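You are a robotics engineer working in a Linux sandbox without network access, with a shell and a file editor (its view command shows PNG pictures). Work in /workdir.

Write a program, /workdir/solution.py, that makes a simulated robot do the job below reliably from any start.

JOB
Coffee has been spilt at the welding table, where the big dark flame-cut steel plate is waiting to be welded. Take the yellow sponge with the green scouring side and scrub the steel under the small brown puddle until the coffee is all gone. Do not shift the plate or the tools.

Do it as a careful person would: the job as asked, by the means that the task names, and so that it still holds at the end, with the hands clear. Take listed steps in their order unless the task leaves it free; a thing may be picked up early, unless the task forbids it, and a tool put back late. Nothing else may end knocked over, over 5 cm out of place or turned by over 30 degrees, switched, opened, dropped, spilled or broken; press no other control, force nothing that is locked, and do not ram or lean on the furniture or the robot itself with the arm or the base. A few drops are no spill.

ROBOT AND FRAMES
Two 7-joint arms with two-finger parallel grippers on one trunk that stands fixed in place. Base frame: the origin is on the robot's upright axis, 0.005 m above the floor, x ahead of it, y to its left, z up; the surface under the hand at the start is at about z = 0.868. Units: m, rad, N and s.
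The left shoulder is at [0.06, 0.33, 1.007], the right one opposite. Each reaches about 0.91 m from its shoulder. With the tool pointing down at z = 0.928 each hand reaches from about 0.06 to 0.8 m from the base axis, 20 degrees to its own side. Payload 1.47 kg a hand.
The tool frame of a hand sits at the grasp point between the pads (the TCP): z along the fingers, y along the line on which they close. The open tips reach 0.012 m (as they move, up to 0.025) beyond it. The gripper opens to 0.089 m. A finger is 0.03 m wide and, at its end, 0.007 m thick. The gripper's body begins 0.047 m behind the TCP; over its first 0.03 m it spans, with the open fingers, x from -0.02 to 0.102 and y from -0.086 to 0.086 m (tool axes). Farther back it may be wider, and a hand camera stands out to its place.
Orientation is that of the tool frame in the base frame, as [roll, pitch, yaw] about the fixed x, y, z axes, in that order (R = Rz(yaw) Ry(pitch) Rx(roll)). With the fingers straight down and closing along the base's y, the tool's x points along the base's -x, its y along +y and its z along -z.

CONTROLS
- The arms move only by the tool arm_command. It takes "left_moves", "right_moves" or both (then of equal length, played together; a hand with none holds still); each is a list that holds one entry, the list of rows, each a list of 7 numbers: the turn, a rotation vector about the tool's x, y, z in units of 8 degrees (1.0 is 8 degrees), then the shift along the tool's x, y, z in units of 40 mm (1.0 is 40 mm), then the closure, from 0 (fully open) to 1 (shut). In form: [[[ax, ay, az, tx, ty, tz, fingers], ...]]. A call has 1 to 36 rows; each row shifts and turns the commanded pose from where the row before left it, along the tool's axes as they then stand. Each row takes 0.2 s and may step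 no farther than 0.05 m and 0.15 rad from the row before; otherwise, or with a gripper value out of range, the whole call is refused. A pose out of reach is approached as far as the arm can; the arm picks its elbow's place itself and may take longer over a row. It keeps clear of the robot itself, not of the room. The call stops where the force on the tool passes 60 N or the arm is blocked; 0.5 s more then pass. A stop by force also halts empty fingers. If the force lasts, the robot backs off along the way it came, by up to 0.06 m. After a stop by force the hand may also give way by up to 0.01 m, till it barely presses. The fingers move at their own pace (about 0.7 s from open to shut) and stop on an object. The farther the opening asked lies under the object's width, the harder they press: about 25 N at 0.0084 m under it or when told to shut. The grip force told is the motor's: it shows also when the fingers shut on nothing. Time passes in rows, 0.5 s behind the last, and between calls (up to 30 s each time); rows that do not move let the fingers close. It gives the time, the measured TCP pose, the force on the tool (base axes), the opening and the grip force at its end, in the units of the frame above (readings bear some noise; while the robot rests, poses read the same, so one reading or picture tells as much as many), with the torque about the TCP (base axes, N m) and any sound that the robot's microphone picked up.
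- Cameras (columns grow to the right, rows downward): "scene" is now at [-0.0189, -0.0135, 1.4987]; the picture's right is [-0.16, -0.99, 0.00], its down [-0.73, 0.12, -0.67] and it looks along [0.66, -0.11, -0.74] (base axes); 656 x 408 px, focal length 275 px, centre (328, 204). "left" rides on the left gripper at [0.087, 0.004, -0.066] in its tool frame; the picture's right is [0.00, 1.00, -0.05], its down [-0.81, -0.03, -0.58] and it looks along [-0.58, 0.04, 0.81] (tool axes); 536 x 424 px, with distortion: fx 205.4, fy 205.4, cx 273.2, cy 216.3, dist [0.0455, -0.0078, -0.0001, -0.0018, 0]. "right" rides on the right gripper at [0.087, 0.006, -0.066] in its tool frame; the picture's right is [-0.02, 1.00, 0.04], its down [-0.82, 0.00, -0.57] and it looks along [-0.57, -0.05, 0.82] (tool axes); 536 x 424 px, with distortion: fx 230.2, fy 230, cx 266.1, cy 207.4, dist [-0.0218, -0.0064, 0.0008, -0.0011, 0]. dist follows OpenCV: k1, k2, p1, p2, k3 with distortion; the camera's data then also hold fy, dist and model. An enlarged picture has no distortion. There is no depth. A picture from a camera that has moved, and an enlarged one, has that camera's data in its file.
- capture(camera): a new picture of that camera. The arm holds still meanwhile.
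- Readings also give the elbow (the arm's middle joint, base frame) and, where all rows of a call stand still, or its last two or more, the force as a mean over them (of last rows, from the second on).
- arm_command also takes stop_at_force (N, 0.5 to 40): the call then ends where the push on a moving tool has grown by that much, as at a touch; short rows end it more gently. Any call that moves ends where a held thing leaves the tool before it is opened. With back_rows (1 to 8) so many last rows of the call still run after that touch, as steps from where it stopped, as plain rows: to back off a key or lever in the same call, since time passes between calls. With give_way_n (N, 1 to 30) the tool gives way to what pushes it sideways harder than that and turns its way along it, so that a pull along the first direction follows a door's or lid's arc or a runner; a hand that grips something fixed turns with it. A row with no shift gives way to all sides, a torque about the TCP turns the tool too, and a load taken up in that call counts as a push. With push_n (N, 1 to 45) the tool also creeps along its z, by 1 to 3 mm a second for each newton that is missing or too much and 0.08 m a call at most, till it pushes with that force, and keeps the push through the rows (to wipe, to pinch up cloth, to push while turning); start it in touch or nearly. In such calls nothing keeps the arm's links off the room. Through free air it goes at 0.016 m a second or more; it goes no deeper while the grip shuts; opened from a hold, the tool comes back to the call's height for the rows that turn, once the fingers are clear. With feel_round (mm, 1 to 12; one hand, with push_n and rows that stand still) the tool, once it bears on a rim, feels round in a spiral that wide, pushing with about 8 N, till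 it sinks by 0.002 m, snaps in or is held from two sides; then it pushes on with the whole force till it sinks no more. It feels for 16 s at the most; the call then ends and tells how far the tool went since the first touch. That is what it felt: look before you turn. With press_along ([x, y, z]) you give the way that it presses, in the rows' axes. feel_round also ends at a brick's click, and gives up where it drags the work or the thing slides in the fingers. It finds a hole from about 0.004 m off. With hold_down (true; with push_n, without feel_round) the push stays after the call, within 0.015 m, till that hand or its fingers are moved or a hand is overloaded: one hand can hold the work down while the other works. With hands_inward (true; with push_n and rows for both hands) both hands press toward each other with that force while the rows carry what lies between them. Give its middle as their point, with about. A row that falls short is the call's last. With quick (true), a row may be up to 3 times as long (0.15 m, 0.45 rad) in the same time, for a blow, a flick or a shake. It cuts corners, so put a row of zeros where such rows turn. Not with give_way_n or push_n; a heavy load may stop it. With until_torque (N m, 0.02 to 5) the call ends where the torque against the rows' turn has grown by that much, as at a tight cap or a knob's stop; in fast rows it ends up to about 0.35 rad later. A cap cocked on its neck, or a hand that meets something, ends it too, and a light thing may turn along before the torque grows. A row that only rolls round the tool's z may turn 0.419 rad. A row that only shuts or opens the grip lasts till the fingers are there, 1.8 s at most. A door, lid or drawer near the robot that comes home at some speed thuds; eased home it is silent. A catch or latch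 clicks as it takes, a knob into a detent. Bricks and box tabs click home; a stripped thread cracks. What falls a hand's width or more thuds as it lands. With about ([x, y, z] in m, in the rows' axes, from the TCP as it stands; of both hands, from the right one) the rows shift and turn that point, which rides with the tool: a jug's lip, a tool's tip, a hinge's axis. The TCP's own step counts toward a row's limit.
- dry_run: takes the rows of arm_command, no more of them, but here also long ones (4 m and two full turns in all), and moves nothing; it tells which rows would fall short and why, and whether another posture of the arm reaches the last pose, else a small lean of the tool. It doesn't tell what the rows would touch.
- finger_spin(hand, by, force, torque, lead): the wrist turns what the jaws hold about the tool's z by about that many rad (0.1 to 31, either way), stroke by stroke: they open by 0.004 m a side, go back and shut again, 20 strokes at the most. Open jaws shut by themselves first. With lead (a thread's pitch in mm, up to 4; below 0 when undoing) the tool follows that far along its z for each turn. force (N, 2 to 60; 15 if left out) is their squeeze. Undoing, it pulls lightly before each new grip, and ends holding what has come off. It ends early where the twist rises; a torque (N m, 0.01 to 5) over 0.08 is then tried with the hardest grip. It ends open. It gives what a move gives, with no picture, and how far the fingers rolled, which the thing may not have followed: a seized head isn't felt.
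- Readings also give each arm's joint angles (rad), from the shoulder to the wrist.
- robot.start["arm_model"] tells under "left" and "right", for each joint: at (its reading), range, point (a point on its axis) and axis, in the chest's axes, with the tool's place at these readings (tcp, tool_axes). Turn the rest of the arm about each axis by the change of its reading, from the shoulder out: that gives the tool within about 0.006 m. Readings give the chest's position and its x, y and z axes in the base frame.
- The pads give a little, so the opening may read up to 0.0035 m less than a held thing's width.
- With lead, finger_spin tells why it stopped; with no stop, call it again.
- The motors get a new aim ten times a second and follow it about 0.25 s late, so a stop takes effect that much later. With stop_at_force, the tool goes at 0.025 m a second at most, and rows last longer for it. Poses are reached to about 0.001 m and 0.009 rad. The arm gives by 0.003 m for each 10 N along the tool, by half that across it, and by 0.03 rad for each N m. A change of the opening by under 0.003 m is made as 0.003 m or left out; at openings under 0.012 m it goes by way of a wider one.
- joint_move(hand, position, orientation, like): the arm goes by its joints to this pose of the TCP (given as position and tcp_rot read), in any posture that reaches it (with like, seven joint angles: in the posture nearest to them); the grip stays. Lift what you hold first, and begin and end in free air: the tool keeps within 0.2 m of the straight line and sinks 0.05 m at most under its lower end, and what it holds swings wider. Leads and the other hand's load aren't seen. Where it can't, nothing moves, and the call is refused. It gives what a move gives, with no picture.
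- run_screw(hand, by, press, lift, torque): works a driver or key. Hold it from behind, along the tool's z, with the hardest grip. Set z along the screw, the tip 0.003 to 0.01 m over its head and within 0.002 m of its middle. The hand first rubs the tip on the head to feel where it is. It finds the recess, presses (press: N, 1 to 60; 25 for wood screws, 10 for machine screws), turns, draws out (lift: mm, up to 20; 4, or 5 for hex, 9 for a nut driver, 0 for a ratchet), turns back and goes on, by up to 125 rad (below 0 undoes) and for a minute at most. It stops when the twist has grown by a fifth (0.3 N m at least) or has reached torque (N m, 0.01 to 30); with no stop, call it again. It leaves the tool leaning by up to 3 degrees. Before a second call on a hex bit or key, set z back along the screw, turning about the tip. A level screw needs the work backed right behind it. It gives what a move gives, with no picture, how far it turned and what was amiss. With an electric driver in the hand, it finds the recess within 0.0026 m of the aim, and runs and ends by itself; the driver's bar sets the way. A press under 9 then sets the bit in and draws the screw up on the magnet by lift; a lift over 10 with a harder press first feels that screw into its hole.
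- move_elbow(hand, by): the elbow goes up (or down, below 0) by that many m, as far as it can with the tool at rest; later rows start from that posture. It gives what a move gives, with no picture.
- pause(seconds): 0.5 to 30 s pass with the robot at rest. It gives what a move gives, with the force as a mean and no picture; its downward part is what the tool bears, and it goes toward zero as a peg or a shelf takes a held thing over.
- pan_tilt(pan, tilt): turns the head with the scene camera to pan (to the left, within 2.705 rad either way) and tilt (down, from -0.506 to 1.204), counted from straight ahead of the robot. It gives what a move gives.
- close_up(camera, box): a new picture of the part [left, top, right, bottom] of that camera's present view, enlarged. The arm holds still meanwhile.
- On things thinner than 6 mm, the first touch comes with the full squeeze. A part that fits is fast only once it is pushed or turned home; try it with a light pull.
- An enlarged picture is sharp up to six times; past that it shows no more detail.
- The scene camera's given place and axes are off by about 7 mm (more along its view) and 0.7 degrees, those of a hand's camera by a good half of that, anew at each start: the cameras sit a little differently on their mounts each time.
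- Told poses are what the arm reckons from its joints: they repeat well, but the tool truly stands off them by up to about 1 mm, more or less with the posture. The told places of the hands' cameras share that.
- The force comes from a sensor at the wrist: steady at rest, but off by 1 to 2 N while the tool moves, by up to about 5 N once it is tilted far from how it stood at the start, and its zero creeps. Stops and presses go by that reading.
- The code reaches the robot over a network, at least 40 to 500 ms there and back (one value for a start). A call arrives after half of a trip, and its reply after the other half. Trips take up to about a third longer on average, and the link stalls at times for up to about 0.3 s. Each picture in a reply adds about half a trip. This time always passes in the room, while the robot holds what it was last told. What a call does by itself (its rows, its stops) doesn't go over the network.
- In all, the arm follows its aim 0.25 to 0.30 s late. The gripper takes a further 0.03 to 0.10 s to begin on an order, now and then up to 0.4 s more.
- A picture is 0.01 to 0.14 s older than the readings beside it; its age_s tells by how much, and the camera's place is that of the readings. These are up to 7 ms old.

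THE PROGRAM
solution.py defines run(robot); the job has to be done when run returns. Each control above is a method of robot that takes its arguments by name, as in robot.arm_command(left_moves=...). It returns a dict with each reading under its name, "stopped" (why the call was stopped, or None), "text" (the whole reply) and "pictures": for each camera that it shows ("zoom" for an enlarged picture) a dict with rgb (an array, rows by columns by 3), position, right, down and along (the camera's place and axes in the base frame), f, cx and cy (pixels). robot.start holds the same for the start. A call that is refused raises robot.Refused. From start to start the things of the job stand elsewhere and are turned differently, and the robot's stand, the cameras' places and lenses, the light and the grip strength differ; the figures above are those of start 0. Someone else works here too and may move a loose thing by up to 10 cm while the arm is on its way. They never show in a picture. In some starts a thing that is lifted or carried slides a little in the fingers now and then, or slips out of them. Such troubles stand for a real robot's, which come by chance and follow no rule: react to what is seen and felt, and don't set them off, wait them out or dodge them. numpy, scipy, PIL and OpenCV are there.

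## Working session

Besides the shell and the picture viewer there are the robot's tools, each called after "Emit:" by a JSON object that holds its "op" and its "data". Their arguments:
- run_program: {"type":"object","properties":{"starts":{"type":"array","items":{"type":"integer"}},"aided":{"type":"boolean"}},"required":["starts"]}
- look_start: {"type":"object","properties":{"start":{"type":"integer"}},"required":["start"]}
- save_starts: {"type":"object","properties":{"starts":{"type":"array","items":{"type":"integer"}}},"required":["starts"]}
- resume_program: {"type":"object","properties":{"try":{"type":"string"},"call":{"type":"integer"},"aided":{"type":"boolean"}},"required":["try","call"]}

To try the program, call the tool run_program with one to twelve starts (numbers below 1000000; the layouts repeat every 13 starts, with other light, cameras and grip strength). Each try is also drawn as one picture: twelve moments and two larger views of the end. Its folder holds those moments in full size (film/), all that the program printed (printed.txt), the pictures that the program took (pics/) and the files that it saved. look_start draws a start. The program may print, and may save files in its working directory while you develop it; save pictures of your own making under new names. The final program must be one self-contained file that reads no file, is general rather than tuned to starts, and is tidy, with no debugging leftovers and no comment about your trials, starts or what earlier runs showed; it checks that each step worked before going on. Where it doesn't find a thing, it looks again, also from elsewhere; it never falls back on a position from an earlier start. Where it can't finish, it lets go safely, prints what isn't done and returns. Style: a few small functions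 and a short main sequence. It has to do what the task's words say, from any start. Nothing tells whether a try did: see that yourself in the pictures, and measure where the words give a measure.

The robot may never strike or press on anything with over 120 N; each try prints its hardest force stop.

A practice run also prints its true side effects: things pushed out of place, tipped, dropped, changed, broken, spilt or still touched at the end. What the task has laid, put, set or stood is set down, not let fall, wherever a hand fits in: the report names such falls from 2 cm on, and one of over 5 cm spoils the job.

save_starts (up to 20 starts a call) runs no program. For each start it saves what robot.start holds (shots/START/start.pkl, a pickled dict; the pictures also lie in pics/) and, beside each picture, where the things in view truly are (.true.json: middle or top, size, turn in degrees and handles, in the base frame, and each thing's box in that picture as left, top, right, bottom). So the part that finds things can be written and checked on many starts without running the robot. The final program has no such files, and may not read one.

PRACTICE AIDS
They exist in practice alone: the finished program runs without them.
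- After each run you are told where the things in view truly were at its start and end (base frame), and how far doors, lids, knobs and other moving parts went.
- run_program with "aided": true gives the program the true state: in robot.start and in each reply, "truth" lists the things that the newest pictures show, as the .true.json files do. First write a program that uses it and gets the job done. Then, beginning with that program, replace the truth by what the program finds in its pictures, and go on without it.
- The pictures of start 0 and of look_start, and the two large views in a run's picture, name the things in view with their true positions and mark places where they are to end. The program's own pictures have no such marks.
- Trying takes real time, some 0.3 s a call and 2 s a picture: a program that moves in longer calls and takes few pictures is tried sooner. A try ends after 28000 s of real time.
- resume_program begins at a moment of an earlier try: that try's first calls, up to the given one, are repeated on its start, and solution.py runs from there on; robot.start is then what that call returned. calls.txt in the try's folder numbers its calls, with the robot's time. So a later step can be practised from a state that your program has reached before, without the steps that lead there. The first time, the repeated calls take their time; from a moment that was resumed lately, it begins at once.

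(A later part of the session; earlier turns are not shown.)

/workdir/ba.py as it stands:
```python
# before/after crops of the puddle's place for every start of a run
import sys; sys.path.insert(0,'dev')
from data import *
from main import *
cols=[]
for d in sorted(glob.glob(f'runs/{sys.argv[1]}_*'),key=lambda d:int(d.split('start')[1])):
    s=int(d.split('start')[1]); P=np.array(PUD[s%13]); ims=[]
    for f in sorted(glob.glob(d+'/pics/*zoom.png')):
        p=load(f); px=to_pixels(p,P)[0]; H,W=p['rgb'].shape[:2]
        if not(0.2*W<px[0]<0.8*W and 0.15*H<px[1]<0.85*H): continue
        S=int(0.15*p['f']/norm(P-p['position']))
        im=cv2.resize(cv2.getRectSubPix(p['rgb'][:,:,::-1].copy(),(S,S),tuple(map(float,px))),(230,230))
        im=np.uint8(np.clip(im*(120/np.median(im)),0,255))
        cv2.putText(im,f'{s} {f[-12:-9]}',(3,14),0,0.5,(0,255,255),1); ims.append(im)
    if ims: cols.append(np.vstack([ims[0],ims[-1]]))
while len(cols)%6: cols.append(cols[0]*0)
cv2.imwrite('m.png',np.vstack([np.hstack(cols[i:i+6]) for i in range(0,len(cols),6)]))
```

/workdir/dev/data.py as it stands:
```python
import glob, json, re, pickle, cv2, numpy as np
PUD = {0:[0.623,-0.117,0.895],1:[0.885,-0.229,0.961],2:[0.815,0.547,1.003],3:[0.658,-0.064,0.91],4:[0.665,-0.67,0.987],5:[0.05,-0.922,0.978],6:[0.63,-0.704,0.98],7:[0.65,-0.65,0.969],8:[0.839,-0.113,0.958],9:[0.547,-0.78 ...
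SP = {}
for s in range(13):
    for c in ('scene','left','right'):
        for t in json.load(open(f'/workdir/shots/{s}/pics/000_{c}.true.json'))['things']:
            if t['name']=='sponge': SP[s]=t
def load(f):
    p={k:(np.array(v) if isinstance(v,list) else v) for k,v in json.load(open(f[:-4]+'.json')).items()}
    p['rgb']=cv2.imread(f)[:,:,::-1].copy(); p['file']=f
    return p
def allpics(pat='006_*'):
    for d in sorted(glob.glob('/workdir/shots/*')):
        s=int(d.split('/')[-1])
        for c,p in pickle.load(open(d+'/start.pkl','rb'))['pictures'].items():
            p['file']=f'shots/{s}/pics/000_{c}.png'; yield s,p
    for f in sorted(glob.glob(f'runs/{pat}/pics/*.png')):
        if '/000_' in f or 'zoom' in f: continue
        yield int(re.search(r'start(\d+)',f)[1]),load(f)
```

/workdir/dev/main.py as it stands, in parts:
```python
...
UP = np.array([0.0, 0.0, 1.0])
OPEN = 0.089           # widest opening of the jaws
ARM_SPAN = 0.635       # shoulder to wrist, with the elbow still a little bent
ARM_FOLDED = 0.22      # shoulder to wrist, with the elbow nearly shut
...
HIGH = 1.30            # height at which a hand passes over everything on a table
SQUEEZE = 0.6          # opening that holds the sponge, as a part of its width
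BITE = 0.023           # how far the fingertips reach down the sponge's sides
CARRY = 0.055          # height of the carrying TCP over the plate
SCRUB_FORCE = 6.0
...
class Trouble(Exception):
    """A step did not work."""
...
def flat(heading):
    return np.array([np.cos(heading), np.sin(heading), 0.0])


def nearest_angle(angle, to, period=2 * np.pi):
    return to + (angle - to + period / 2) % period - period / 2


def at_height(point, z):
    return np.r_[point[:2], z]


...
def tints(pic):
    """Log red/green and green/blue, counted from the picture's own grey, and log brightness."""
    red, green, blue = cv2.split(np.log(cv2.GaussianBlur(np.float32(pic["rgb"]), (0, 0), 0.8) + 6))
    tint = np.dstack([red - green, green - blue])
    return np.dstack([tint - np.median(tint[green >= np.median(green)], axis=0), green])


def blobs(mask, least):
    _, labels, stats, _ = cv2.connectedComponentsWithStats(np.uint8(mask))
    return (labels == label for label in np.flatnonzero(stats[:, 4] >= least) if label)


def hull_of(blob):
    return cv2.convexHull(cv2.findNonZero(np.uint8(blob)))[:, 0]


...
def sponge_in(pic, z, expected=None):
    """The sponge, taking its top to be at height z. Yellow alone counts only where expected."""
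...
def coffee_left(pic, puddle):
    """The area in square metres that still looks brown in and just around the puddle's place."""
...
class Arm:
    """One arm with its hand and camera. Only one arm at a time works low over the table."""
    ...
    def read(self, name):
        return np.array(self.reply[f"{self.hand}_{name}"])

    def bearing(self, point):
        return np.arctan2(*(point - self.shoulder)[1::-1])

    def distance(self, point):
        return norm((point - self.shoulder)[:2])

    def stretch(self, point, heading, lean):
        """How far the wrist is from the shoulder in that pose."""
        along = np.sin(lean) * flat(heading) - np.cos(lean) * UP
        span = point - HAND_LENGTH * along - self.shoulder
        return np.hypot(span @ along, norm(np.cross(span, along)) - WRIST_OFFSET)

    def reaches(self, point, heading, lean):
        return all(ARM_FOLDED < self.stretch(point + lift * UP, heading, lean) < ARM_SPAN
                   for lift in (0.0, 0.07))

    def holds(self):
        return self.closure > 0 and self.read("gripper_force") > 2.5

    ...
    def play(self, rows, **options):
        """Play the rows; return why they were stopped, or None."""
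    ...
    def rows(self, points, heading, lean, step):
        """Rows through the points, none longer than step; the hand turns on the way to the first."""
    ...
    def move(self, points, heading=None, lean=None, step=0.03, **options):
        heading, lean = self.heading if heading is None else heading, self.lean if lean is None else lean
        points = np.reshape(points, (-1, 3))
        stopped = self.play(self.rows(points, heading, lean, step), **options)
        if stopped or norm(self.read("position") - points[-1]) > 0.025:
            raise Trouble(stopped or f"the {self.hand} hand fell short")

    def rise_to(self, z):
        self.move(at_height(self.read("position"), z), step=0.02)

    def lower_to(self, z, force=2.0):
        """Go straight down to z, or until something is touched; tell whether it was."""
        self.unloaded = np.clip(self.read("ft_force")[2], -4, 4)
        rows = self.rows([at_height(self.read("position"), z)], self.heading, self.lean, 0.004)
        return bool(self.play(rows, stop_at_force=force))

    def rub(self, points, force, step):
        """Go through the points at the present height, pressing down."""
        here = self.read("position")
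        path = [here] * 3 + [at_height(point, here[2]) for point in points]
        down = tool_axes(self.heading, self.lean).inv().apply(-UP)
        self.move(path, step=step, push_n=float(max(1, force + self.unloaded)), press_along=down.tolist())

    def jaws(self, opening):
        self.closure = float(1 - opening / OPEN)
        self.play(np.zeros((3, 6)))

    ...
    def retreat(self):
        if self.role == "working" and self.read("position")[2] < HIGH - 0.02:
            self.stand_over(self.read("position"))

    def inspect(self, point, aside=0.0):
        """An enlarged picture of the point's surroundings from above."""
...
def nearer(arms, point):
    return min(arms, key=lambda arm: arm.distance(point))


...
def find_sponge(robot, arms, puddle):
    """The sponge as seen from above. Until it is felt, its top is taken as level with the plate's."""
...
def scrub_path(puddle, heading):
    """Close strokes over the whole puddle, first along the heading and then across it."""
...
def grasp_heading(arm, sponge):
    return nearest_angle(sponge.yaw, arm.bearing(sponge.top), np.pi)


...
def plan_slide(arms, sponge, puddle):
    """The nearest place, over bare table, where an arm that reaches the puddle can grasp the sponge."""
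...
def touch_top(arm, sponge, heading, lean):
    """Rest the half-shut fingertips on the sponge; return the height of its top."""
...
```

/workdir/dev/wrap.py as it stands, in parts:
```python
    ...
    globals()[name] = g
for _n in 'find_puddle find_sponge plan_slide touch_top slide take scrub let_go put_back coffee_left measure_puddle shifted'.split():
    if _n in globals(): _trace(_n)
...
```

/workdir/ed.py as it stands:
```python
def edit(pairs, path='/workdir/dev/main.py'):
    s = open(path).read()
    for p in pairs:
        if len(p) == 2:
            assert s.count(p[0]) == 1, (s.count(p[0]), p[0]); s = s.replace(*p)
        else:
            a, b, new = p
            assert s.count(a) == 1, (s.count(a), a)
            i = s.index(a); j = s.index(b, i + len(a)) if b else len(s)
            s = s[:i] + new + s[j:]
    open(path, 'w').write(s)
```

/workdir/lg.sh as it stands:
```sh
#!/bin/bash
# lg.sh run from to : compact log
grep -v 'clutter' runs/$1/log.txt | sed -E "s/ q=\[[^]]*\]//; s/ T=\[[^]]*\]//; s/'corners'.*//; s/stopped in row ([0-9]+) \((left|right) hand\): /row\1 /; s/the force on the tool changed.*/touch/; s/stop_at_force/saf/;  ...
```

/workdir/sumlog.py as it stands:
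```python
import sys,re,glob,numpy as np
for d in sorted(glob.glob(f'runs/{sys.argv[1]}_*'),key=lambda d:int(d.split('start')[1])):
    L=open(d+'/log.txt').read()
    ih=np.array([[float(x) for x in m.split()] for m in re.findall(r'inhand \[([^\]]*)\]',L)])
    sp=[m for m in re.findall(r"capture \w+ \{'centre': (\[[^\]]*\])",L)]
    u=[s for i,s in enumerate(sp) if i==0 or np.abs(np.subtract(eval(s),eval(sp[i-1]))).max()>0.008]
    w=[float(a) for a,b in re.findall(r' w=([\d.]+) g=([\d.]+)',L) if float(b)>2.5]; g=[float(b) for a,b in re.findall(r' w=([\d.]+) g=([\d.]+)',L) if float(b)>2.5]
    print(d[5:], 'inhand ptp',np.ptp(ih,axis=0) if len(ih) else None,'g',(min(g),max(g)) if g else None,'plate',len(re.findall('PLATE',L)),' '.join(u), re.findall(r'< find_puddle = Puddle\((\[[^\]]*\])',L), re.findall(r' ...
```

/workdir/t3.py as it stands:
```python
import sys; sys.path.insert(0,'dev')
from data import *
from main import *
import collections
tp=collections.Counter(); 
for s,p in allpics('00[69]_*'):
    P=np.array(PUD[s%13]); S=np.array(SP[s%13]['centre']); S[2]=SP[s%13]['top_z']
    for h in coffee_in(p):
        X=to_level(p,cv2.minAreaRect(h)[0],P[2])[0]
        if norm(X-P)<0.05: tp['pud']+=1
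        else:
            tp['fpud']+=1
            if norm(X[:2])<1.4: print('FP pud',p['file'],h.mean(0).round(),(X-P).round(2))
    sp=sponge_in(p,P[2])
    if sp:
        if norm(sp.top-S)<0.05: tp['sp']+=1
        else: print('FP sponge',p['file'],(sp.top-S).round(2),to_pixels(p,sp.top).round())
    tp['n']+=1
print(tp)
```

View /workdir/m.png

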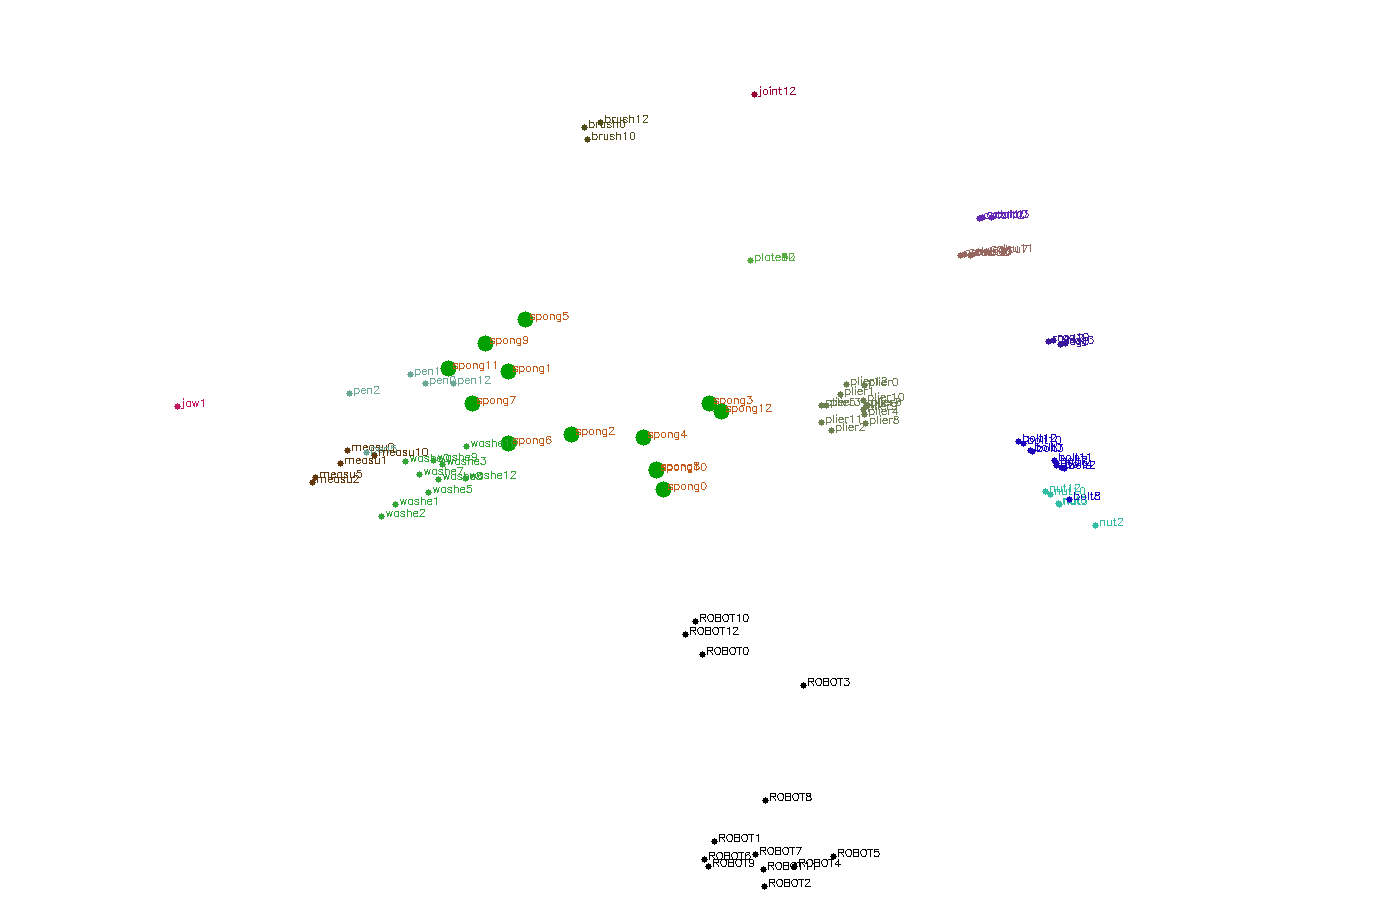

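```bash
cd /workdir && cp dev/main.py dev/main_v1.py && python3 - <<'E'
from ed import edit
edit([
('from collections import namedtuple\n','from collections import namedtuple\nfrom contextlib import suppress\n'),
('HIGH = 1.30 ','LEANS = np.linspace(0, 1, 11)\nHIGH = 1.30 '),
('def coffee_in(pic):','def sponge_in', '''def coffee_in(pic):
    """Pixel outlines of even, dark brown patches on grey, the largest first.

    A glint may cut a patch in two. Rust and copper are mottled and redder.
    """
    tint, found = tints(pic), []
    red, yellow, _ = cv2.split(tint)
    brown = (red + yellow > 0.45) & (red > 0.08) & (yellow > 0.2)
    glints = cv2.dilate(np.uint8(pic["rgb"].min(axis=2) > 215), np.ones((7, 7))) > 0
    for blob in blobs(brown | glints, 10):
        patch = blob & brown
        if patch.sum() < 0.3 * blob.sum():
            continue
        away = cv2.distanceTransform(np.uint8(~blob), cv2.DIST_L2, 3)
        ring = tint[(away > 2) & (away < 4 + 0.3 * np.sqrt(blob.sum()))]
        redder, yellower, brighter = np.median(tint[patch], axis=0) - np.median(ring, axis=0)
        grey = np.percentile(norm(ring[:, :2], axis=1), 70) < 0.2
        even = np.ptp(np.percentile(tint[patch, 2], [25, 75])) < 0.43
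        if grey and even and brighter < -0.55 and redder > 0.14 and yellower > 0.72 * redder:
            found.append(hull_of(patch))
    return sorted(found, key=cv2.contourArea, reverse=True)


'''),
('        hulls = sorted(coffee_in(pic), key=cv2.contourArea, reverse=True)\n','        hulls = coffee_in(pic)\n'),
('    def reaches(self, point, heading, lean):','    def holds', '''    def reaches(self, point, heading, lean):
        """Whether the hand can work at the point and lift off it."""
        return all(ARM_FOLDED < self.stretch(point + lift * UP, heading, lean) < ARM_SPAN
                   for lift in (0.0, 0.07))

    def drawn_in(self, point, heading, lean, span=ARM_SPAN):
        """The point, moved toward the shoulder as far as is needed to reach it."""
        while self.stretch(point, heading, lean) > span and self.distance(point) > 0.3:
            point = point - 0.003 * flat(self.bearing(point))
        return point

    def is_low(self):
        return self.role == "working" and self.read("position")[2] < HIGH - 0.02

'''),
('''        while self.stretch(point, heading, lean) > ARM_SPAN and self.distance(point) > 0.3:
            point = point - 0.005 * flat(self.bearing(point))
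        self.move(point, heading, lean, step=0.04)
''','''        self.move(self.drawn_in(point, heading, lean), heading, lean, step=0.04)
'''),
('''        if self.role == "working" and self.read("position")[2] < HIGH - 0.02:
            self.stand_over''','''        if self.is_low():
            self.stand_over'''),
('def plan_grasp(','def plan_slide','''def plan_grasp(arms, places, puddle):
    """The arm and the least lean that serve the sponge's places and the puddle alike, or None."""
    near = nearer(arms, puddle.middle)
    for lean, arm in product(LEANS, (near, near.other)):
        edge, heading = max(puddle.outline, key=arm.distance), arm.bearing(puddle.middle)
        scrubs = arm.reaches(edge, heading, lean) or (arm is near and lean == LEANS[-1])
        if scrubs and all(arm.reaches(place.top, grasp_heading(arm, place), lean) for place in places):
            return arm, lean
    return None


'''),
('def back_off(arm):',None,'''def back_off(arm):
    here = arm.read("position")
    way = [here + 0.035 * UP, here + 0.08 * UP - 0.05 * np.sin(arm.lean) * flat(arm.heading)]
    arm.play(arm.rows(way, arm.heading, arm.lean, step=0.03))


def slide(arms, sponge, goal):
    """Draw the sponge over the table with the fingertips."""
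    arm = nearer(arms, sponge.top)
    far = max(sponge.top, goal, key=arm.distance)
    heading = arm.bearing(far)
    if arm.distance(far) > 0.93:
        raise Trouble("the sponge is out of reach")
    lean = next((lean for lean in LEANS if arm.reaches(far, heading, lean)), 1.1)
    touch_top(arm, sponge, heading, lean)
    arm.rub([arm.read("position") + goal - sponge.top], force=4.0, step=0.008)
    back_off(arm)
    arm.jaws(OPEN)


def take(arm, sponge, lean):
    """Feel the sponge's height, look once more, and grip it by its long sides. Return where it lay."""
    top = touch_top(arm, sponge, grasp_heading(arm, sponge), lean)
    depth = arm.read("position")[2] - BITE
    back_off(arm)
    arm.jaws(OPEN)
    seen = sponge_in(arm.picture(), top, at_height(sponge.top, top))
    if seen is None or apart(seen, sponge) > 0.025 or abs(np.sin(seen.yaw - sponge.yaw)) > 0.3:
        raise Trouble("the sponge has moved")
    arm.move(at_height(seen.top, depth + BITE + 0.01), nearest_angle(seen.yaw, arm.heading, np.pi))
    if arm.lower_to(depth, force=3.0) and arm.read("position")[2] > depth + 0.006:
        raise Trouble("the fingers met something on their way down")
    arm.jaws(SQUEEZE * seen.width)
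    if not arm.holds():
        raise Trouble("the fingers shut on nothing")
    return seen


def carry(arm, point, heading, height):
    """Carry the sponge low over the table and the plate, and lower it at the point until it rests."""
    arm.move(at_height(arm.read("position"), height), step=0.02)
    arm.move(arm.drawn_in(at_height(point, height), heading, arm.lean), heading)
    rests = arm.holds() and arm.lower_to(point[2] - 0.02)
    if not arm.holds():
        raise Trouble("the sponge has slipped out")
    if not rests:
        raise Trouble("nothing was felt under the sponge")


def scrub(arm, puddle):
    path = scrub_path(puddle, arm.heading)
    for strokes in (path, path[::-1]):
        arm.rub(strokes, SCRUB_FORCE, step=0.02)
        if not arm.holds() or not arm.presses():
            raise Trouble("the sponge did not stay pressed on the steel")


def let_go(arm):
    arm.jaws(OPEN)
    back_off(arm)
    arm.retreat()


# ---------------------------------------------------------------- the job

def fetch(robot, arms, puddle, places):
    """Grip the sponge with a hand that reaches the puddle. Note where it was found and where gripped."""
    for _ in range(4):
        sponge = find_sponge(robot, arms, puddle)
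        plan = plan_grasp(arms, [sponge, places.get("gripped", sponge)], puddle)
        if plan:
            arm, lean = plan
            places.setdefault("found", places.setdefault("gripped", take(arm, sponge, lean)))
            return arm
        if not places.pop("gripped", None):
            slide(arms, sponge, plan_slide(arms, sponge, puddle))
            places.setdefault("found", sponge)
    raise Trouble("the sponge did not come within reach")


def clean(robot, arms, puddle, places):
    """Scrub the puddle's place, lay the sponge down again and look at the steel."""
    arm = fetch(robot, arms, puddle, places)
    place = places["gripped"]
    height = max(puddle.middle[2], place.top[2] - 0.01) + CARRY
    carry(arm, puddle.middle, arm.bearing(puddle.middle), height)
    scrub(arm, puddle)
    carry(arm, place.top, grasp_heading(arm, place), height)
    let_go(arm)
    if coffee_left(arm.inspect(puddle.middle), puddle) > 4e-6:
        raise Trouble("some coffee is left")


def tidy(robot, arms, puddle, home):
    """Bring the sponge back to where it was found."""
    for _ in range(3):
        sponge = find_sponge(robot, arms, puddle)
        if apart(sponge, home) < 0.025:
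            return
        slide(arms, sponge, home.top)
    raise Trouble("the sponge did not follow the fingertips")


def stand_clear(robot, arms):
    """Set down whatever a hand holds where it is, and lift the open hands off the table."""
    for arm in filter(Arm.is_low, arms):
        with suppress(Trouble, robot.Refused):
            if arm.holds() and not arm.presses():
                arm.lower_to(arm.read("position")[2] - 0.1)
            let_go(arm)


def persist(tries, step, robot, arms, *facts):
    """Do the step; after a mishap, stand clear and begin it anew."""
    for left in reversed(range(tries)):
        try:
            return step(robot, arms, *facts)
        except (Trouble, robot.Refused) as mishap:
            stand_clear(robot, arms)
            if not left:
                raise Trouble(mishap) from mishap
            print("Trying again:", mishap)


def run(robot):
    left, right = arms = Arm(robot, "left"), Arm(robot, "right")
    left.other, right.other = right, left
    places, undone = {}, "the steel is not seen to be clean"
    try:
        puddle = persist(2, find_puddle, robot, arms)
        persist(8, clean, robot, arms, puddle, places)
        undone = "the coffee is gone, but the sponge is not back in its place"
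        persist(2, tidy, robot, arms, puddle, places["found"])
        print("Done: the coffee is gone and the sponge is back in its place.")
    except Trouble as trouble:
        print(f"Not done: {undone} ({trouble}).")
'''),
('''    def rise_to(self, z):
        self.move(at_height(self.read("position"), z), step=0.02)

''',''),
('''    def picture(self):''','''    def presses(self):
        return self.read("ft_force")[2] - self.unloaded > 2.0

    def picture(self):'''),
('[at_height(point, here[2]) for point in points]\n','[self.drawn_in(at_height(point, here[2]), self.heading, self.lean) for point in points]\n'),
('def corners(sponge):','''def apart(sponge, other):
    return norm((sponge.top - other.top)[:2])


def corners(sponge):'''),
(', span=ARM_SPAN',''),('> span and','> ARM_SPAN and'),
])
E
sed -i 's/let_go put_back coffee_left/let_go carry stand_clear coffee_left/' dev/wrap.py; python3 t3.py | tail -1; cat dev/main.py dev/wrap.py > solution.py
python3 - <<'E'
import sys; sys.path.insert(0,'/workdir/dev')
from data import *
from main import *
for f in ('017','020'):
    p=load(f'/workdir/runs/013_start14/pics/{f}_zoom.png'); print([cv2.contourArea(h) for h in coffee_in(p)],p['rgb'].shape,p['f'])
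E
```

```text
Counter({'n': 677, 'sp': 437, 'pud': 342, 'fpud': 97})
[8239.0] (421, 536, 3) 772.5
[8465.0] (421, 536, 3) 740.7
```

Emit:
{"op": "run_program", "data": {"starts": [105,106,107,108,109,110,111,112,113,114,115,116]}}

```text
start 105: the program ran to its end; ended at 180 s after 88 calls; force stops 0; side effects: none; picture: runs/014_start105/film.png
truly, at the start (base frame, m): sponge middle [0.748, 0.253, 0.949]; pliers jaw middle [0.655, -0.247, 0.937], turned to 0.0 degrees (shut 0.0, open 28.0); large washer middle [0.559, 0.444, 0.935], turned -139.0 degrees; tape measure middle [0.629, 0.523, 0.965], turned 170.0 degrees; long pliers middle [0.668, -0.253, 0.938], turned -101.0 degrees
truly, at the end (base frame, m): sponge middle [0.745, 0.252, 0.949]; marker cap middle [0.723, 0.384, 0.941], turned -118.0 degrees; marker pen middle [0.746, 0.428, 0.94], turned -118.0 degrees; draw bolt nut middle [0.45, -0.604, 0.945], turned -130.0 degrees; large washer middle [0.559, 0.444, 0.935], turned -139.0 degrees; flux tin lid middle [0.578, -0.856, 1.023], turned 175.0 degrees; tape measure middle [0.629, 0.523, 0.965], turned 170.0 degrees
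truly, parts that move: pliers jaw turns from 0 (shut) to 28 (open) degrees: 0 at the start, 0 to 0 on the way, 0 at the end; vice jaw slides from 0 (shut) to 82 (open) mm: 30.9 at the start, 30.9 to 30.9 on the way, 30.9 at the end
Done: the coffee is gone and the sponge is back in its place.

start 106: the program ran to its end; ended at 115 s after 51 calls; force stops 0; side effects: none; picture: runs/014_start106/film.png
truly, at the start (base frame, m): sponge middle [0.352, 0.669, 0.991]; large washer middle [0.07, 0.816, 0.976], turned 90.0 degrees; marker cap middle [0.185, 0.922, 0.982], turned -91.0 degrees; tape measure middle [0.044, 0.931, 1.007], turned -107.0 degrees; marker pen middle [0.186, 0.974, 0.982], turned -91.0 degrees
truly, at the end (base frame, m): sponge middle [0.349, 0.665, 0.991]; large washer middle [0.07, 0.816, 0.976], turned 90.0 degrees
truly, parts that move: pliers jaw turns from 0 (shut) to 28 (open) degrees: 0 at the start, 0 to 0 on the way, 0 at the end; welding gun trigger slides from 0 (shut) to 6 (open) mm: -0 at the start, -0 to -0 on the way, -0 at the end
Done: the coffee is gone and the sponge is back in its place.

start 107: the program ran to its end; ended at 103 s after 50 calls; force stops 0; side effects: none; picture: runs/014_start107/film.png
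truly, at the start (base frame, m): sponge middle [0.445, 0.106, 0.899]; pliers jaw middle [0.414, -0.064, 0.888], turned to -0.0 degrees (shut 0.0, open 28.0); long pliers middle [0.425, -0.073, 0.889], turned -113.0 degrees; large washer middle [0.387, 0.524, 0.886], turned 175.0 degrees; draw bolt middle [0.327, -0.382, 0.895], turned 104.0 degrees; flame-cut crank plate middle [0.659, 0.025, 0.897], turned 175.0 degrees; calculator middle [0.637, -0.316, 0.934], turned 150.0 degrees; draw bolt nut middle [0.242, -0.417, 0.895], turned 133.0 degrees; marker cap middle [0.439, 0.591, 0.891], turned -156.0 degrees; shop rag middle [0.488, -0.447, 0.897], its own corners [[0.495, -0.471, 0.884], [0.414, -0.511, 0.885], [0.496, -0.434, 0.904], [0.542, -0.362, 0.934]], 44% lying open
truly, at the end (base frame, m): sponge middle [0.44, 0.107, 0.899]; tape measure middle [0.378, 0.663, 0.914], turned -168.0 degrees; vice jaw middle [0.53, 0.876, 0.986], slid to 0.0293 (shut 0.0, open 0.078); pliers jaw middle [0.414, -0.064, 0.888], turned to -0.0 degrees (shut 0.0, open 28.0); long pliers middle [0.425, -0.073, 0.889], turned -113.0 degrees
truly, parts that move: pliers jaw turns from 0 (shut) to 28 (open) degrees: -0 at the start, -0 to -0 on the way, -0 at the end; vice jaw slides from 0 (shut) to 78 (open) mm: 29.3 at the start, 29.3 to 29.3 on the way, 29.3 at the end; welding gun trigger slides from 0 (shut) to 6 (open) mm: -0 at the start, -0 to -0 on the way, -0 at the end
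Done: the coffee is gone and the sponge is back in its place.

start 108: the program ran to its end; ended at 113 s after 54 calls; force stops 0; side effects: none; picture: runs/014_start108/film.png
truly, at the start (base frame, m): sponge middle [0.64, -0.281, 0.974]; pliers jaw middle [0.428, -0.539, 0.962], turned to 0.0 degrees (shut 0.0, open 28.0); long pliers middle [0.435, -0.553, 0.963], turned -139.0 degrees; draw bolt middle [0.168, -0.72, 0.97], turned -65.0 degrees
truly, at the end (base frame, m): sponge middle [0.639, -0.279, 0.974]; pliers jaw middle [0.428, -0.539, 0.962], turned to 0.0 degrees (shut 0.0, open 28.0); long pliers middle [0.435, -0.553, 0.963], turned -139.0 degrees
truly, parts that move: pliers jaw turns from 0 (shut) to 28 (open) degrees: 0 at the start, 0 to 0 on the way, 0 at the end; welding gun trigger slides from 0 (shut) to 6 (open) mm: -0 at the start, -0 to -0 on the way, -0 at the end
Done: the coffee is gone and the sponge is back in its place.

start 109: the program ran to its end; ended at 121 s after 53 calls; force stops 0; side effects: none; picture: runs/014_start109/film.png
truly, at the start (base frame, m): sponge middle [0.487, -0.818, 0.965]; large washer middle [0.633, -0.548, 0.951], turned 108.0 degrees
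truly, at the end (base frame, m): sponge middle [0.483, -0.818, 0.965]
truly, parts that move: pliers jaw turns from 0 (shut) to 28 (open) degrees: 0 at the start, 0 to 0 on the way, 0 at the end; welding gun trigger slides from 0 (shut) to 6 (open) mm: -0 at the start, -0 to -0 on the way, -0 at the end
Done: the coffee is gone and the sponge is back in its place.

start 110: the program ran to its end; ended at 119 s after 54 calls; force stops 0; side effects: none; picture: runs/014_start110/film.png
truly, at the start (base frame, m): sponge middle [0.689, -0.157, 0.968]; pliers jaw middle [0.387, -0.614, 0.956], turned to -0.0 degrees (shut 0.0, open 28.0); large washer middle [0.721, -0.005, 0.953], turned -54.0 degrees; long pliers middle [0.395, -0.627, 0.956], turned -135.0 degrees
truly, at the end (base frame, m): sponge middle [0.688, -0.16, 0.968]; large washer middle [0.721, -0.005, 0.953], turned -54.0 degrees; marker cap middle [0.834, -0.039, 0.959], turned 165.0 degrees
truly, parts that move: pliers jaw turns from 0 (shut) to 28 (open) degrees: -0 at the start, -0 to -0 on the way, -0 at the end
Done: the coffee is gone and the sponge is back in its place.

start 111: the program ran to its end; ended at 154 s after 75 calls; force stops 0; side effects: none; picture: runs/014_start111/film.png
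truly, at the start (base frame, m): sponge middle [0.813, -0.098, 0.957]; pliers jaw middle [0.418, -0.558, 0.945], turned to 0.0 degrees (shut 0.0, open 28.0); long pliers middle [0.429, -0.568, 0.946], turned -122.0 degrees; draw bolt middle [0.176, -0.739, 0.953], turned -34.0 degrees; calculator middle [0.494, -0.862, 0.994], turned 116.0 degrees
truly, at the end (base frame, m): sponge middle [0.81, -0.096, 0.957]; large washer middle [0.779, 0.034, 0.943], turned 101.0 degrees; marker pen middle [0.883, 0.085, 0.949], turned 146.0 degrees; marker cap middle [0.84, 0.114, 0.949], turned 146.0 degrees
truly, parts that move: pliers jaw turns from 0 (shut) to 28 (open) degrees: 0 at the start, 0 to 0 on the way, 0 at the end
Done: the coffee is gone and the sponge is back in its place.

start 112: the program ran to its end; ended at 112 s after 50 calls; force stops 0; side effects: none; picture: runs/014_start112/film.png
truly, at the start (base frame, m): sponge middle [0.517, 0.141, 0.946]; pliers jaw middle [0.562, -0.172, 0.935], turned to 0.0 degrees (shut 0.0, open 28.0); long pliers middle [0.572, -0.183, 0.935], turned -124.0 degrees; draw bolt middle [0.438, -0.49, 0.942], turned 154.0 degrees; large washer middle [0.52, 0.478, 0.932], turned 21.0 degrees
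truly, at the end (base frame, m): sponge middle [0.52, 0.141, 0.946]
truly, parts that move: pliers jaw turns from 0 (shut) to 28 (open) degrees: 0 at the start, 0 to 0 on the way, 0 at the end; welding gun trigger slides from 0 (shut) to 6 (open) mm: -0 at the start, -0 to -0 on the way, -0 at the end
Done: the coffee is gone and the sponge is back in its place.

start 113: the program ran to its end; ended at 103 s after 54 calls; force stops 0; side effects: none; picture: runs/014_start113/film.png
truly, at the start (base frame, m): sponge middle [0.811, -0.326, 0.991]; pliers jaw middle [0.316, -0.656, 0.979], turned to 0.0 degrees (shut 0.0, open 28.0); long pliers middle [0.327, -0.666, 0.979], turned -120.0 degrees
truly, at the end (base frame, m): sponge middle [0.809, -0.322, 0.991]; large washer middle [0.74, -0.142, 0.976], turned 92.0 degrees; marker pen middle [0.875, -0.165, 0.982], turned 107.0 degrees; marker cap middle [0.86, -0.115, 0.983], turned 107.0 degrees
truly, parts that move: pliers jaw turns from 0 (shut) to 28 (open) degrees: 0 at the start, 0 to 0 on the way, 0 at the end
Done: the coffee is gone and the sponge is back in its place.

start 114: the program ran to its end; ended at 117 s after 49 calls; force stops 0; side effects: none; picture: runs/014_start114/film.png
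truly, at the start (base frame, m): sponge middle [0.233, 0.057, 0.868]; long pliers middle [0.335, -0.264, 0.858], turned -103.0 degrees; pliers jaw middle [0.323, -0.258, 0.858], turned to -0.0 degrees (shut 0.0, open 28.0); calculator middle [0.557, -0.423, 0.901], turned 154.0 degrees; flame-cut crank plate middle [0.554, -0.093, 0.866], turned 179.0 degrees; draw bolt middle [0.264, -0.509, 0.864], turned 21.0 degrees; stock catalog middle [0.613, -0.452, 0.874], turned 175.0 degrees; shop rag middle [0.422, -0.558, 0.866], its own corners [[0.443, -0.585, 0.853], [0.354, -0.63, 0.854], [0.429, -0.572, 0.867], [0.476, -0.47, 0.904]], 45% lying open; large washer middle [0.275, 0.348, 0.855], turned -40.0 degrees; draw bolt nut middle [0.185, -0.549, 0.864], turned -152.0 degrees
truly, at the end (base frame, m): sponge middle [0.236, 0.057, 0.868]; vice jaw middle [0.367, 0.716, 0.952], slid to 0.0282 (shut 0.0, open 0.075); vice screw handle middle [0.369, 0.812, 0.933], turned to 1350.0 degrees (shut 0.0, open 3600.0)
truly, parts that move: pliers jaw turns from 0 (shut) to 28 (open) degrees: -0 at the start, -0 to -0 on the way, -0 at the end; vice jaw slides from 0 (shut) to 75 (open) mm: 28.2 at the start, 28.2 to 28.2 on the way, 28.2 at the end; vice screw handle turns from 0 (shut) to 3600 (open) degrees: 1350 at the start, 1350 to 1350 on the way, 1350 at the end; welding gun trigger slides from 0 (shut) to 6 (open) mm: -0 at the start, -0 to -0 on the way, -0 at the end
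Done: the coffee is gone and the sponge is back in its place.

start 115: the program ran to its end; ended at 114 s after 55 calls; force stops 0; side effects: none; picture: runs/014_start115/film.png
truly, at the start (base frame, m): sponge middle [0.9, -0.139, 0.948]; pliers jaw middle [0.453, -0.505, 0.937], turned to 0.0 degrees (shut 0.0, open 28.0); long pliers middle [0.461, -0.518, 0.937], turned -137.0 degrees
truly, at the end (base frame, m): sponge middle [0.903, -0.14, 0.948]; large washer middle [0.845, -0.017, 0.934], turned 112.0 degrees
truly, parts that move: pliers jaw turns from 0 (shut) to 28 (open) degrees: 0 at the start, 0 to 0 on the way, 0 at the end; vice jaw slides from 0 (shut) to 83 (open) mm: 31.2 at the start, 31.2 to 31.2 on the way, 31.2 at the end
Done: the coffee is gone and the sponge is back in its place.

start 116: the program ran to its end; ended at 107 s after 49 calls; force stops 0; side effects: none; picture: runs/014_start116/film.png
truly, at the start (base frame, m): sponge middle [0.344, -0.044, 0.844]; pliers jaw middle [0.38, -0.229, 0.833], turned to 0.0 degrees (shut 0.0, open 28.0); long pliers middle [0.393, -0.234, 0.834], turned -98.0 degrees; flame-cut crank plate middle [0.579, -0.079, 0.842], turned -178.0 degrees; calculator middle [0.598, -0.403, 0.876], turned 157.0 degrees; draw bolt middle [0.315, -0.502, 0.84], turned 108.0 degrees; shop rag middle [0.47, -0.543, 0.842], its own corners [[0.493, -0.567, 0.829], [0.409, -0.598, 0.831], [0.473, -0.524, 0.853], [0.517, -0.464, 0.878]], 44% lying open; marker pen middle [0.373, 0.371, 0.836], turned 177.0 degrees; marker cap middle [0.328, 0.374, 0.836], turned 177.0 degrees; draw bolt nut middle [0.239, -0.546, 0.84], turned 156.0 degrees; large washer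 middle [0.228, 0.347, 0.831], turned 162.0 degrees; stock catalog middle [0.655, -0.429, 0.849], turned 178.0 degrees
truly, at the end (base frame, m): sponge middle [0.345, -0.043, 0.844]; vice jaw middle [0.355, 0.707, 0.926], slid to 0.0278 (shut 0.0, open 0.074); vice screw handle middle [0.352, 0.801, 0.907], turned to 1350.0 degrees (shut 0.0, open 3600.0)
truly, parts that move: pliers jaw turns from 0 (shut) to 28 (open) degrees: 0 at the start, 0 to 0 on the way, 0 at the end; vice jaw slides from 0 (shut) to 74 (open) mm: 27.8 at the start, 27.8 to 27.8 on the way, 27.8 at the end; vice screw handle turns from 0 (shut) to 3600 (open) degrees: 1350 at the start, 1350 to 1350 on the way, 1350 at the end; welding gun trigger slides from 0 (shut) to 6 (open) mm: -0 at the start, -0 to -0 on the way, -0 at the end
Done: the coffee is gone and the sponge is back in its place.
```

```bash
cd /workdir && python3 ba.py 014; python3 sumlog.py 014; ./lg.sh 014_start105 1 200 | grep -A32 '> take' | cut -c1-150
```

```text
014_start105 inhand ptp None g (7.7, 9.8) plate 0  ['[ 0.888 -0.223  0.952]'] ['0']
014_start106 inhand ptp None g (5.6, 8.1) plate 0  ['[0.808 0.559 1.007]'] ['0']
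014_start107 inhand ptp None g (7.3, 9.3) plate 0  ['[ 0.656 -0.059  0.91 ]'] ['0']
014_start108 inhand ptp None g (5.8, 9.3) plate 0  ['[ 0.672 -0.665  0.992]'] ['0']
014_start109 inhand ptp None g (7.5, 10.1) plate 0  ['[ 0.044 -0.929  0.972]'] ['0']
014_start110 inhand ptp None g (5.9, 9.1) plate 0  ['[ 0.628 -0.703  0.985]'] ['0']
014_start111 inhand ptp None g (5.9, 8.2) plate 0  ['[ 0.664 -0.644  0.966]'] ['0']
014_start112 inhand ptp None g (5.6, 7.8) plate 0  ['[ 0.838 -0.113  0.958]'] ['0']
014_start113 inhand ptp None g (5.5, 8.1) plate 0  ['[ 0.559 -0.782  1.005]'] ['0']
014_start114 inhand ptp None g (7.3, 9.5) plate 0  ['[ 0.569 -0.178  0.876]'] ['0']
014_start115 inhand ptp None g (6.2, 8.2) plate 0  ['[ 0.667 -0.678  0.958]'] ['0']
014_start116 inhand ptp None g (7.1, 9.2) plate 0  ['[ 0.592 -0.162  0.853]'] ['0']
> take right Sponge([0.691  0.2265 0.9523] yaw 22 0.101x0.069) 1
> touch_top right Sponge([0.691  0.2265 0.9523] yaw 22 0.101x0.069) 0.3815 1
  37 joint l t=51.3 p=[0.4794, 0.5429, 1.2986] r=[-0.751, 0.469] F=[-0.2, -0.2, 0.1] w=0.0888 g=0.0   
  38 joint l t=53.7 p=[0.2744, 0.7488, 1.2997] r=[-0.752, 1.1] F=[0.1, 0.2, -0.3] w=0.0888 g=0.1   
  39 joint r t=56.1 p=[0.4968, -0.5034, 1.3001] r=[-0.747, -0.379] F=[0.2, 0.5, -0.4] w=0.0888 g=0.1   
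  40 joint r t=57.8 p=[0.5003, -0.1693, 1.3001] r=[-0.75, 0.351] F=[0.1, -0.4, 0.0] w=0.0888 g=0.1   
  41 arm_c r t=61.9 p=[0.6916, 0.2279, 1.0739] r=[-0.998, 0.373] F=[0.4, 0.2, 0.3] w=0.0888 g=0.0   
  42 arm_c r t=64.3 p=[0.691, 0.2286, 1.0731] r=[-0.998, 0.373] F=[0.3, 0.0, -0.1] w=0.0344 g=0.0   
  43 arm_c r t=65.5 p=[0.6909, 0.2259, 1.0325] r=[-1.005, 0.391] F=[0.7, 0.4, 0.4] w=0.0344 g=0.1   
  44 arm_c r t=69.0 p=[0.691, 0.2261, 0.9874] r=[-0.997, 0.374] F=[0.7, 0.1, 1.6] w=0.0344 g=0.1 {'saf': 2.0} row14 touch
< touch_top = 0.9624
  45 arm_c r t=70.8 p=[0.6514, 0.2107, 1.0666] r=[-1.004, 0.382] F=[0.5, 0.2, 0.0] w=0.0344 g=0.1   
  46 arm_c r t=72.5 p=[0.6515, 0.2107, 1.0664] r=[-1.002, 0.382] F=[0.4, 0.2, -0.3] w=0.0888 g=0.1   
  48 arm_c r t=74.2 p=[0.6813, 0.231, 0.9975] r=[-0.995, 0.386] F=[0.3, 0.0, -0.4] w=0.0888 g=0.1   
  49 arm_c r t=77.0 p=[0.681, 0.2306, 0.9644] r=[-1.003, 0.372] F=[1.1, -0.8, -0.3] w=0.0888 g=0.1 {'saf': 3.0}  
  50 arm_c r t=78.7 p=[0.6805, 0.2315, 0.968] r=[-1.005, 0.379] F=[-0.5, -0.5, 3.1] w=0.04 g=9.5   
< take = Sponge([0.6813 0.231  0.9624] yaw 22 0.094x0.063)
> carry right [ 0.888  -0.2233  0.9523] 0.128 1.007
  51 arm_c r t=79.9 p=[0.6819, 0.2305, 1.0038] r=[-0.998, 0.37] F=[0.4, 0.2, -0.2] w=0.0396 g=8.1   
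  52 arm_c r t=84.8 p=[0.8865, -0.2223, 1.0081] r=[-1.0, 0.129] F=[0.7, 0.2, -0.4] w=0.0396 g=8.3   
  53 arm_c r t=86.3 p=[0.8869, -0.2228, 0.9999] r=[-1.0, 0.128] F=[0.5, 0.3, 0.9] w=0.0396 g=8.4 {'saf': 2.0} row4 touch
< carry = None
> scrub right Puddle([ 0.888 -0.223  0.952] size [0.073 0.06  0.   ])
  54 arm_c r t=94.2 p=[0.8872, -0.2096, 0.9948] r=[-1.01, 0.129] F=[3.2, 0.3, 5.4] w=0.04 g=9.6 {'push_n': 5.6}  
  55 arm_c r t=102.1 p=[0.8955, -0.2241, 0.9943] r=[-1.007, 0.133] F=[0.7, -1.1, 5.4] w=0.04 g=9.2 {'push_n': 5.6}  
  56 arm_c r t=108.6 p=[0.887, -0.2208, 0.9949] r=[-1.005, 0.129] F=[-1.4, 1.7, 4.9] w=0.04 g=9.4 {'push_n': 5.6}  
  57 arm_c r t=116.5 p=[0.9016, -0.2409, 0.9945] r=[-1.003, 0.129] F=[-0.2, -1.9, 5.5] w=0.04 g=9.8 {'push_n': 5.6}  
  58 arm_c r t=124.4 p=[0.9064, -0.2153, 0.9947] r=[-1.007, 0.124] F=[3.1, 0.9, 4.9] w=0.04 g=9.3 {'push_n': 5.6}  
  59 arm_c r t=130.5 p=[0.8587, -0.2595, 0.9948] r=[-1.007, 0.124] F=[3.1, 0.6, 5.3] w=0.04 g=9.4 {'push_n': 5.6}  
< scrub = None
> carry right [0.6813 0.231  0.9624] 0.3761 1.007
  60 arm_c r t=132.2 p=[0.8571, -0.2608, 1.0016] r=[-0.99, 0.127] F=[0.7, 0.1, -0.1] w=0.0396 g=8.1   
  61 arm_c r t=137.2 p=[0.68, 0.2291, 1.0069] r=[-1.0, 0.368] F=[0.2, 0.1, 0.2] w=0.0396 g=7.7   
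```

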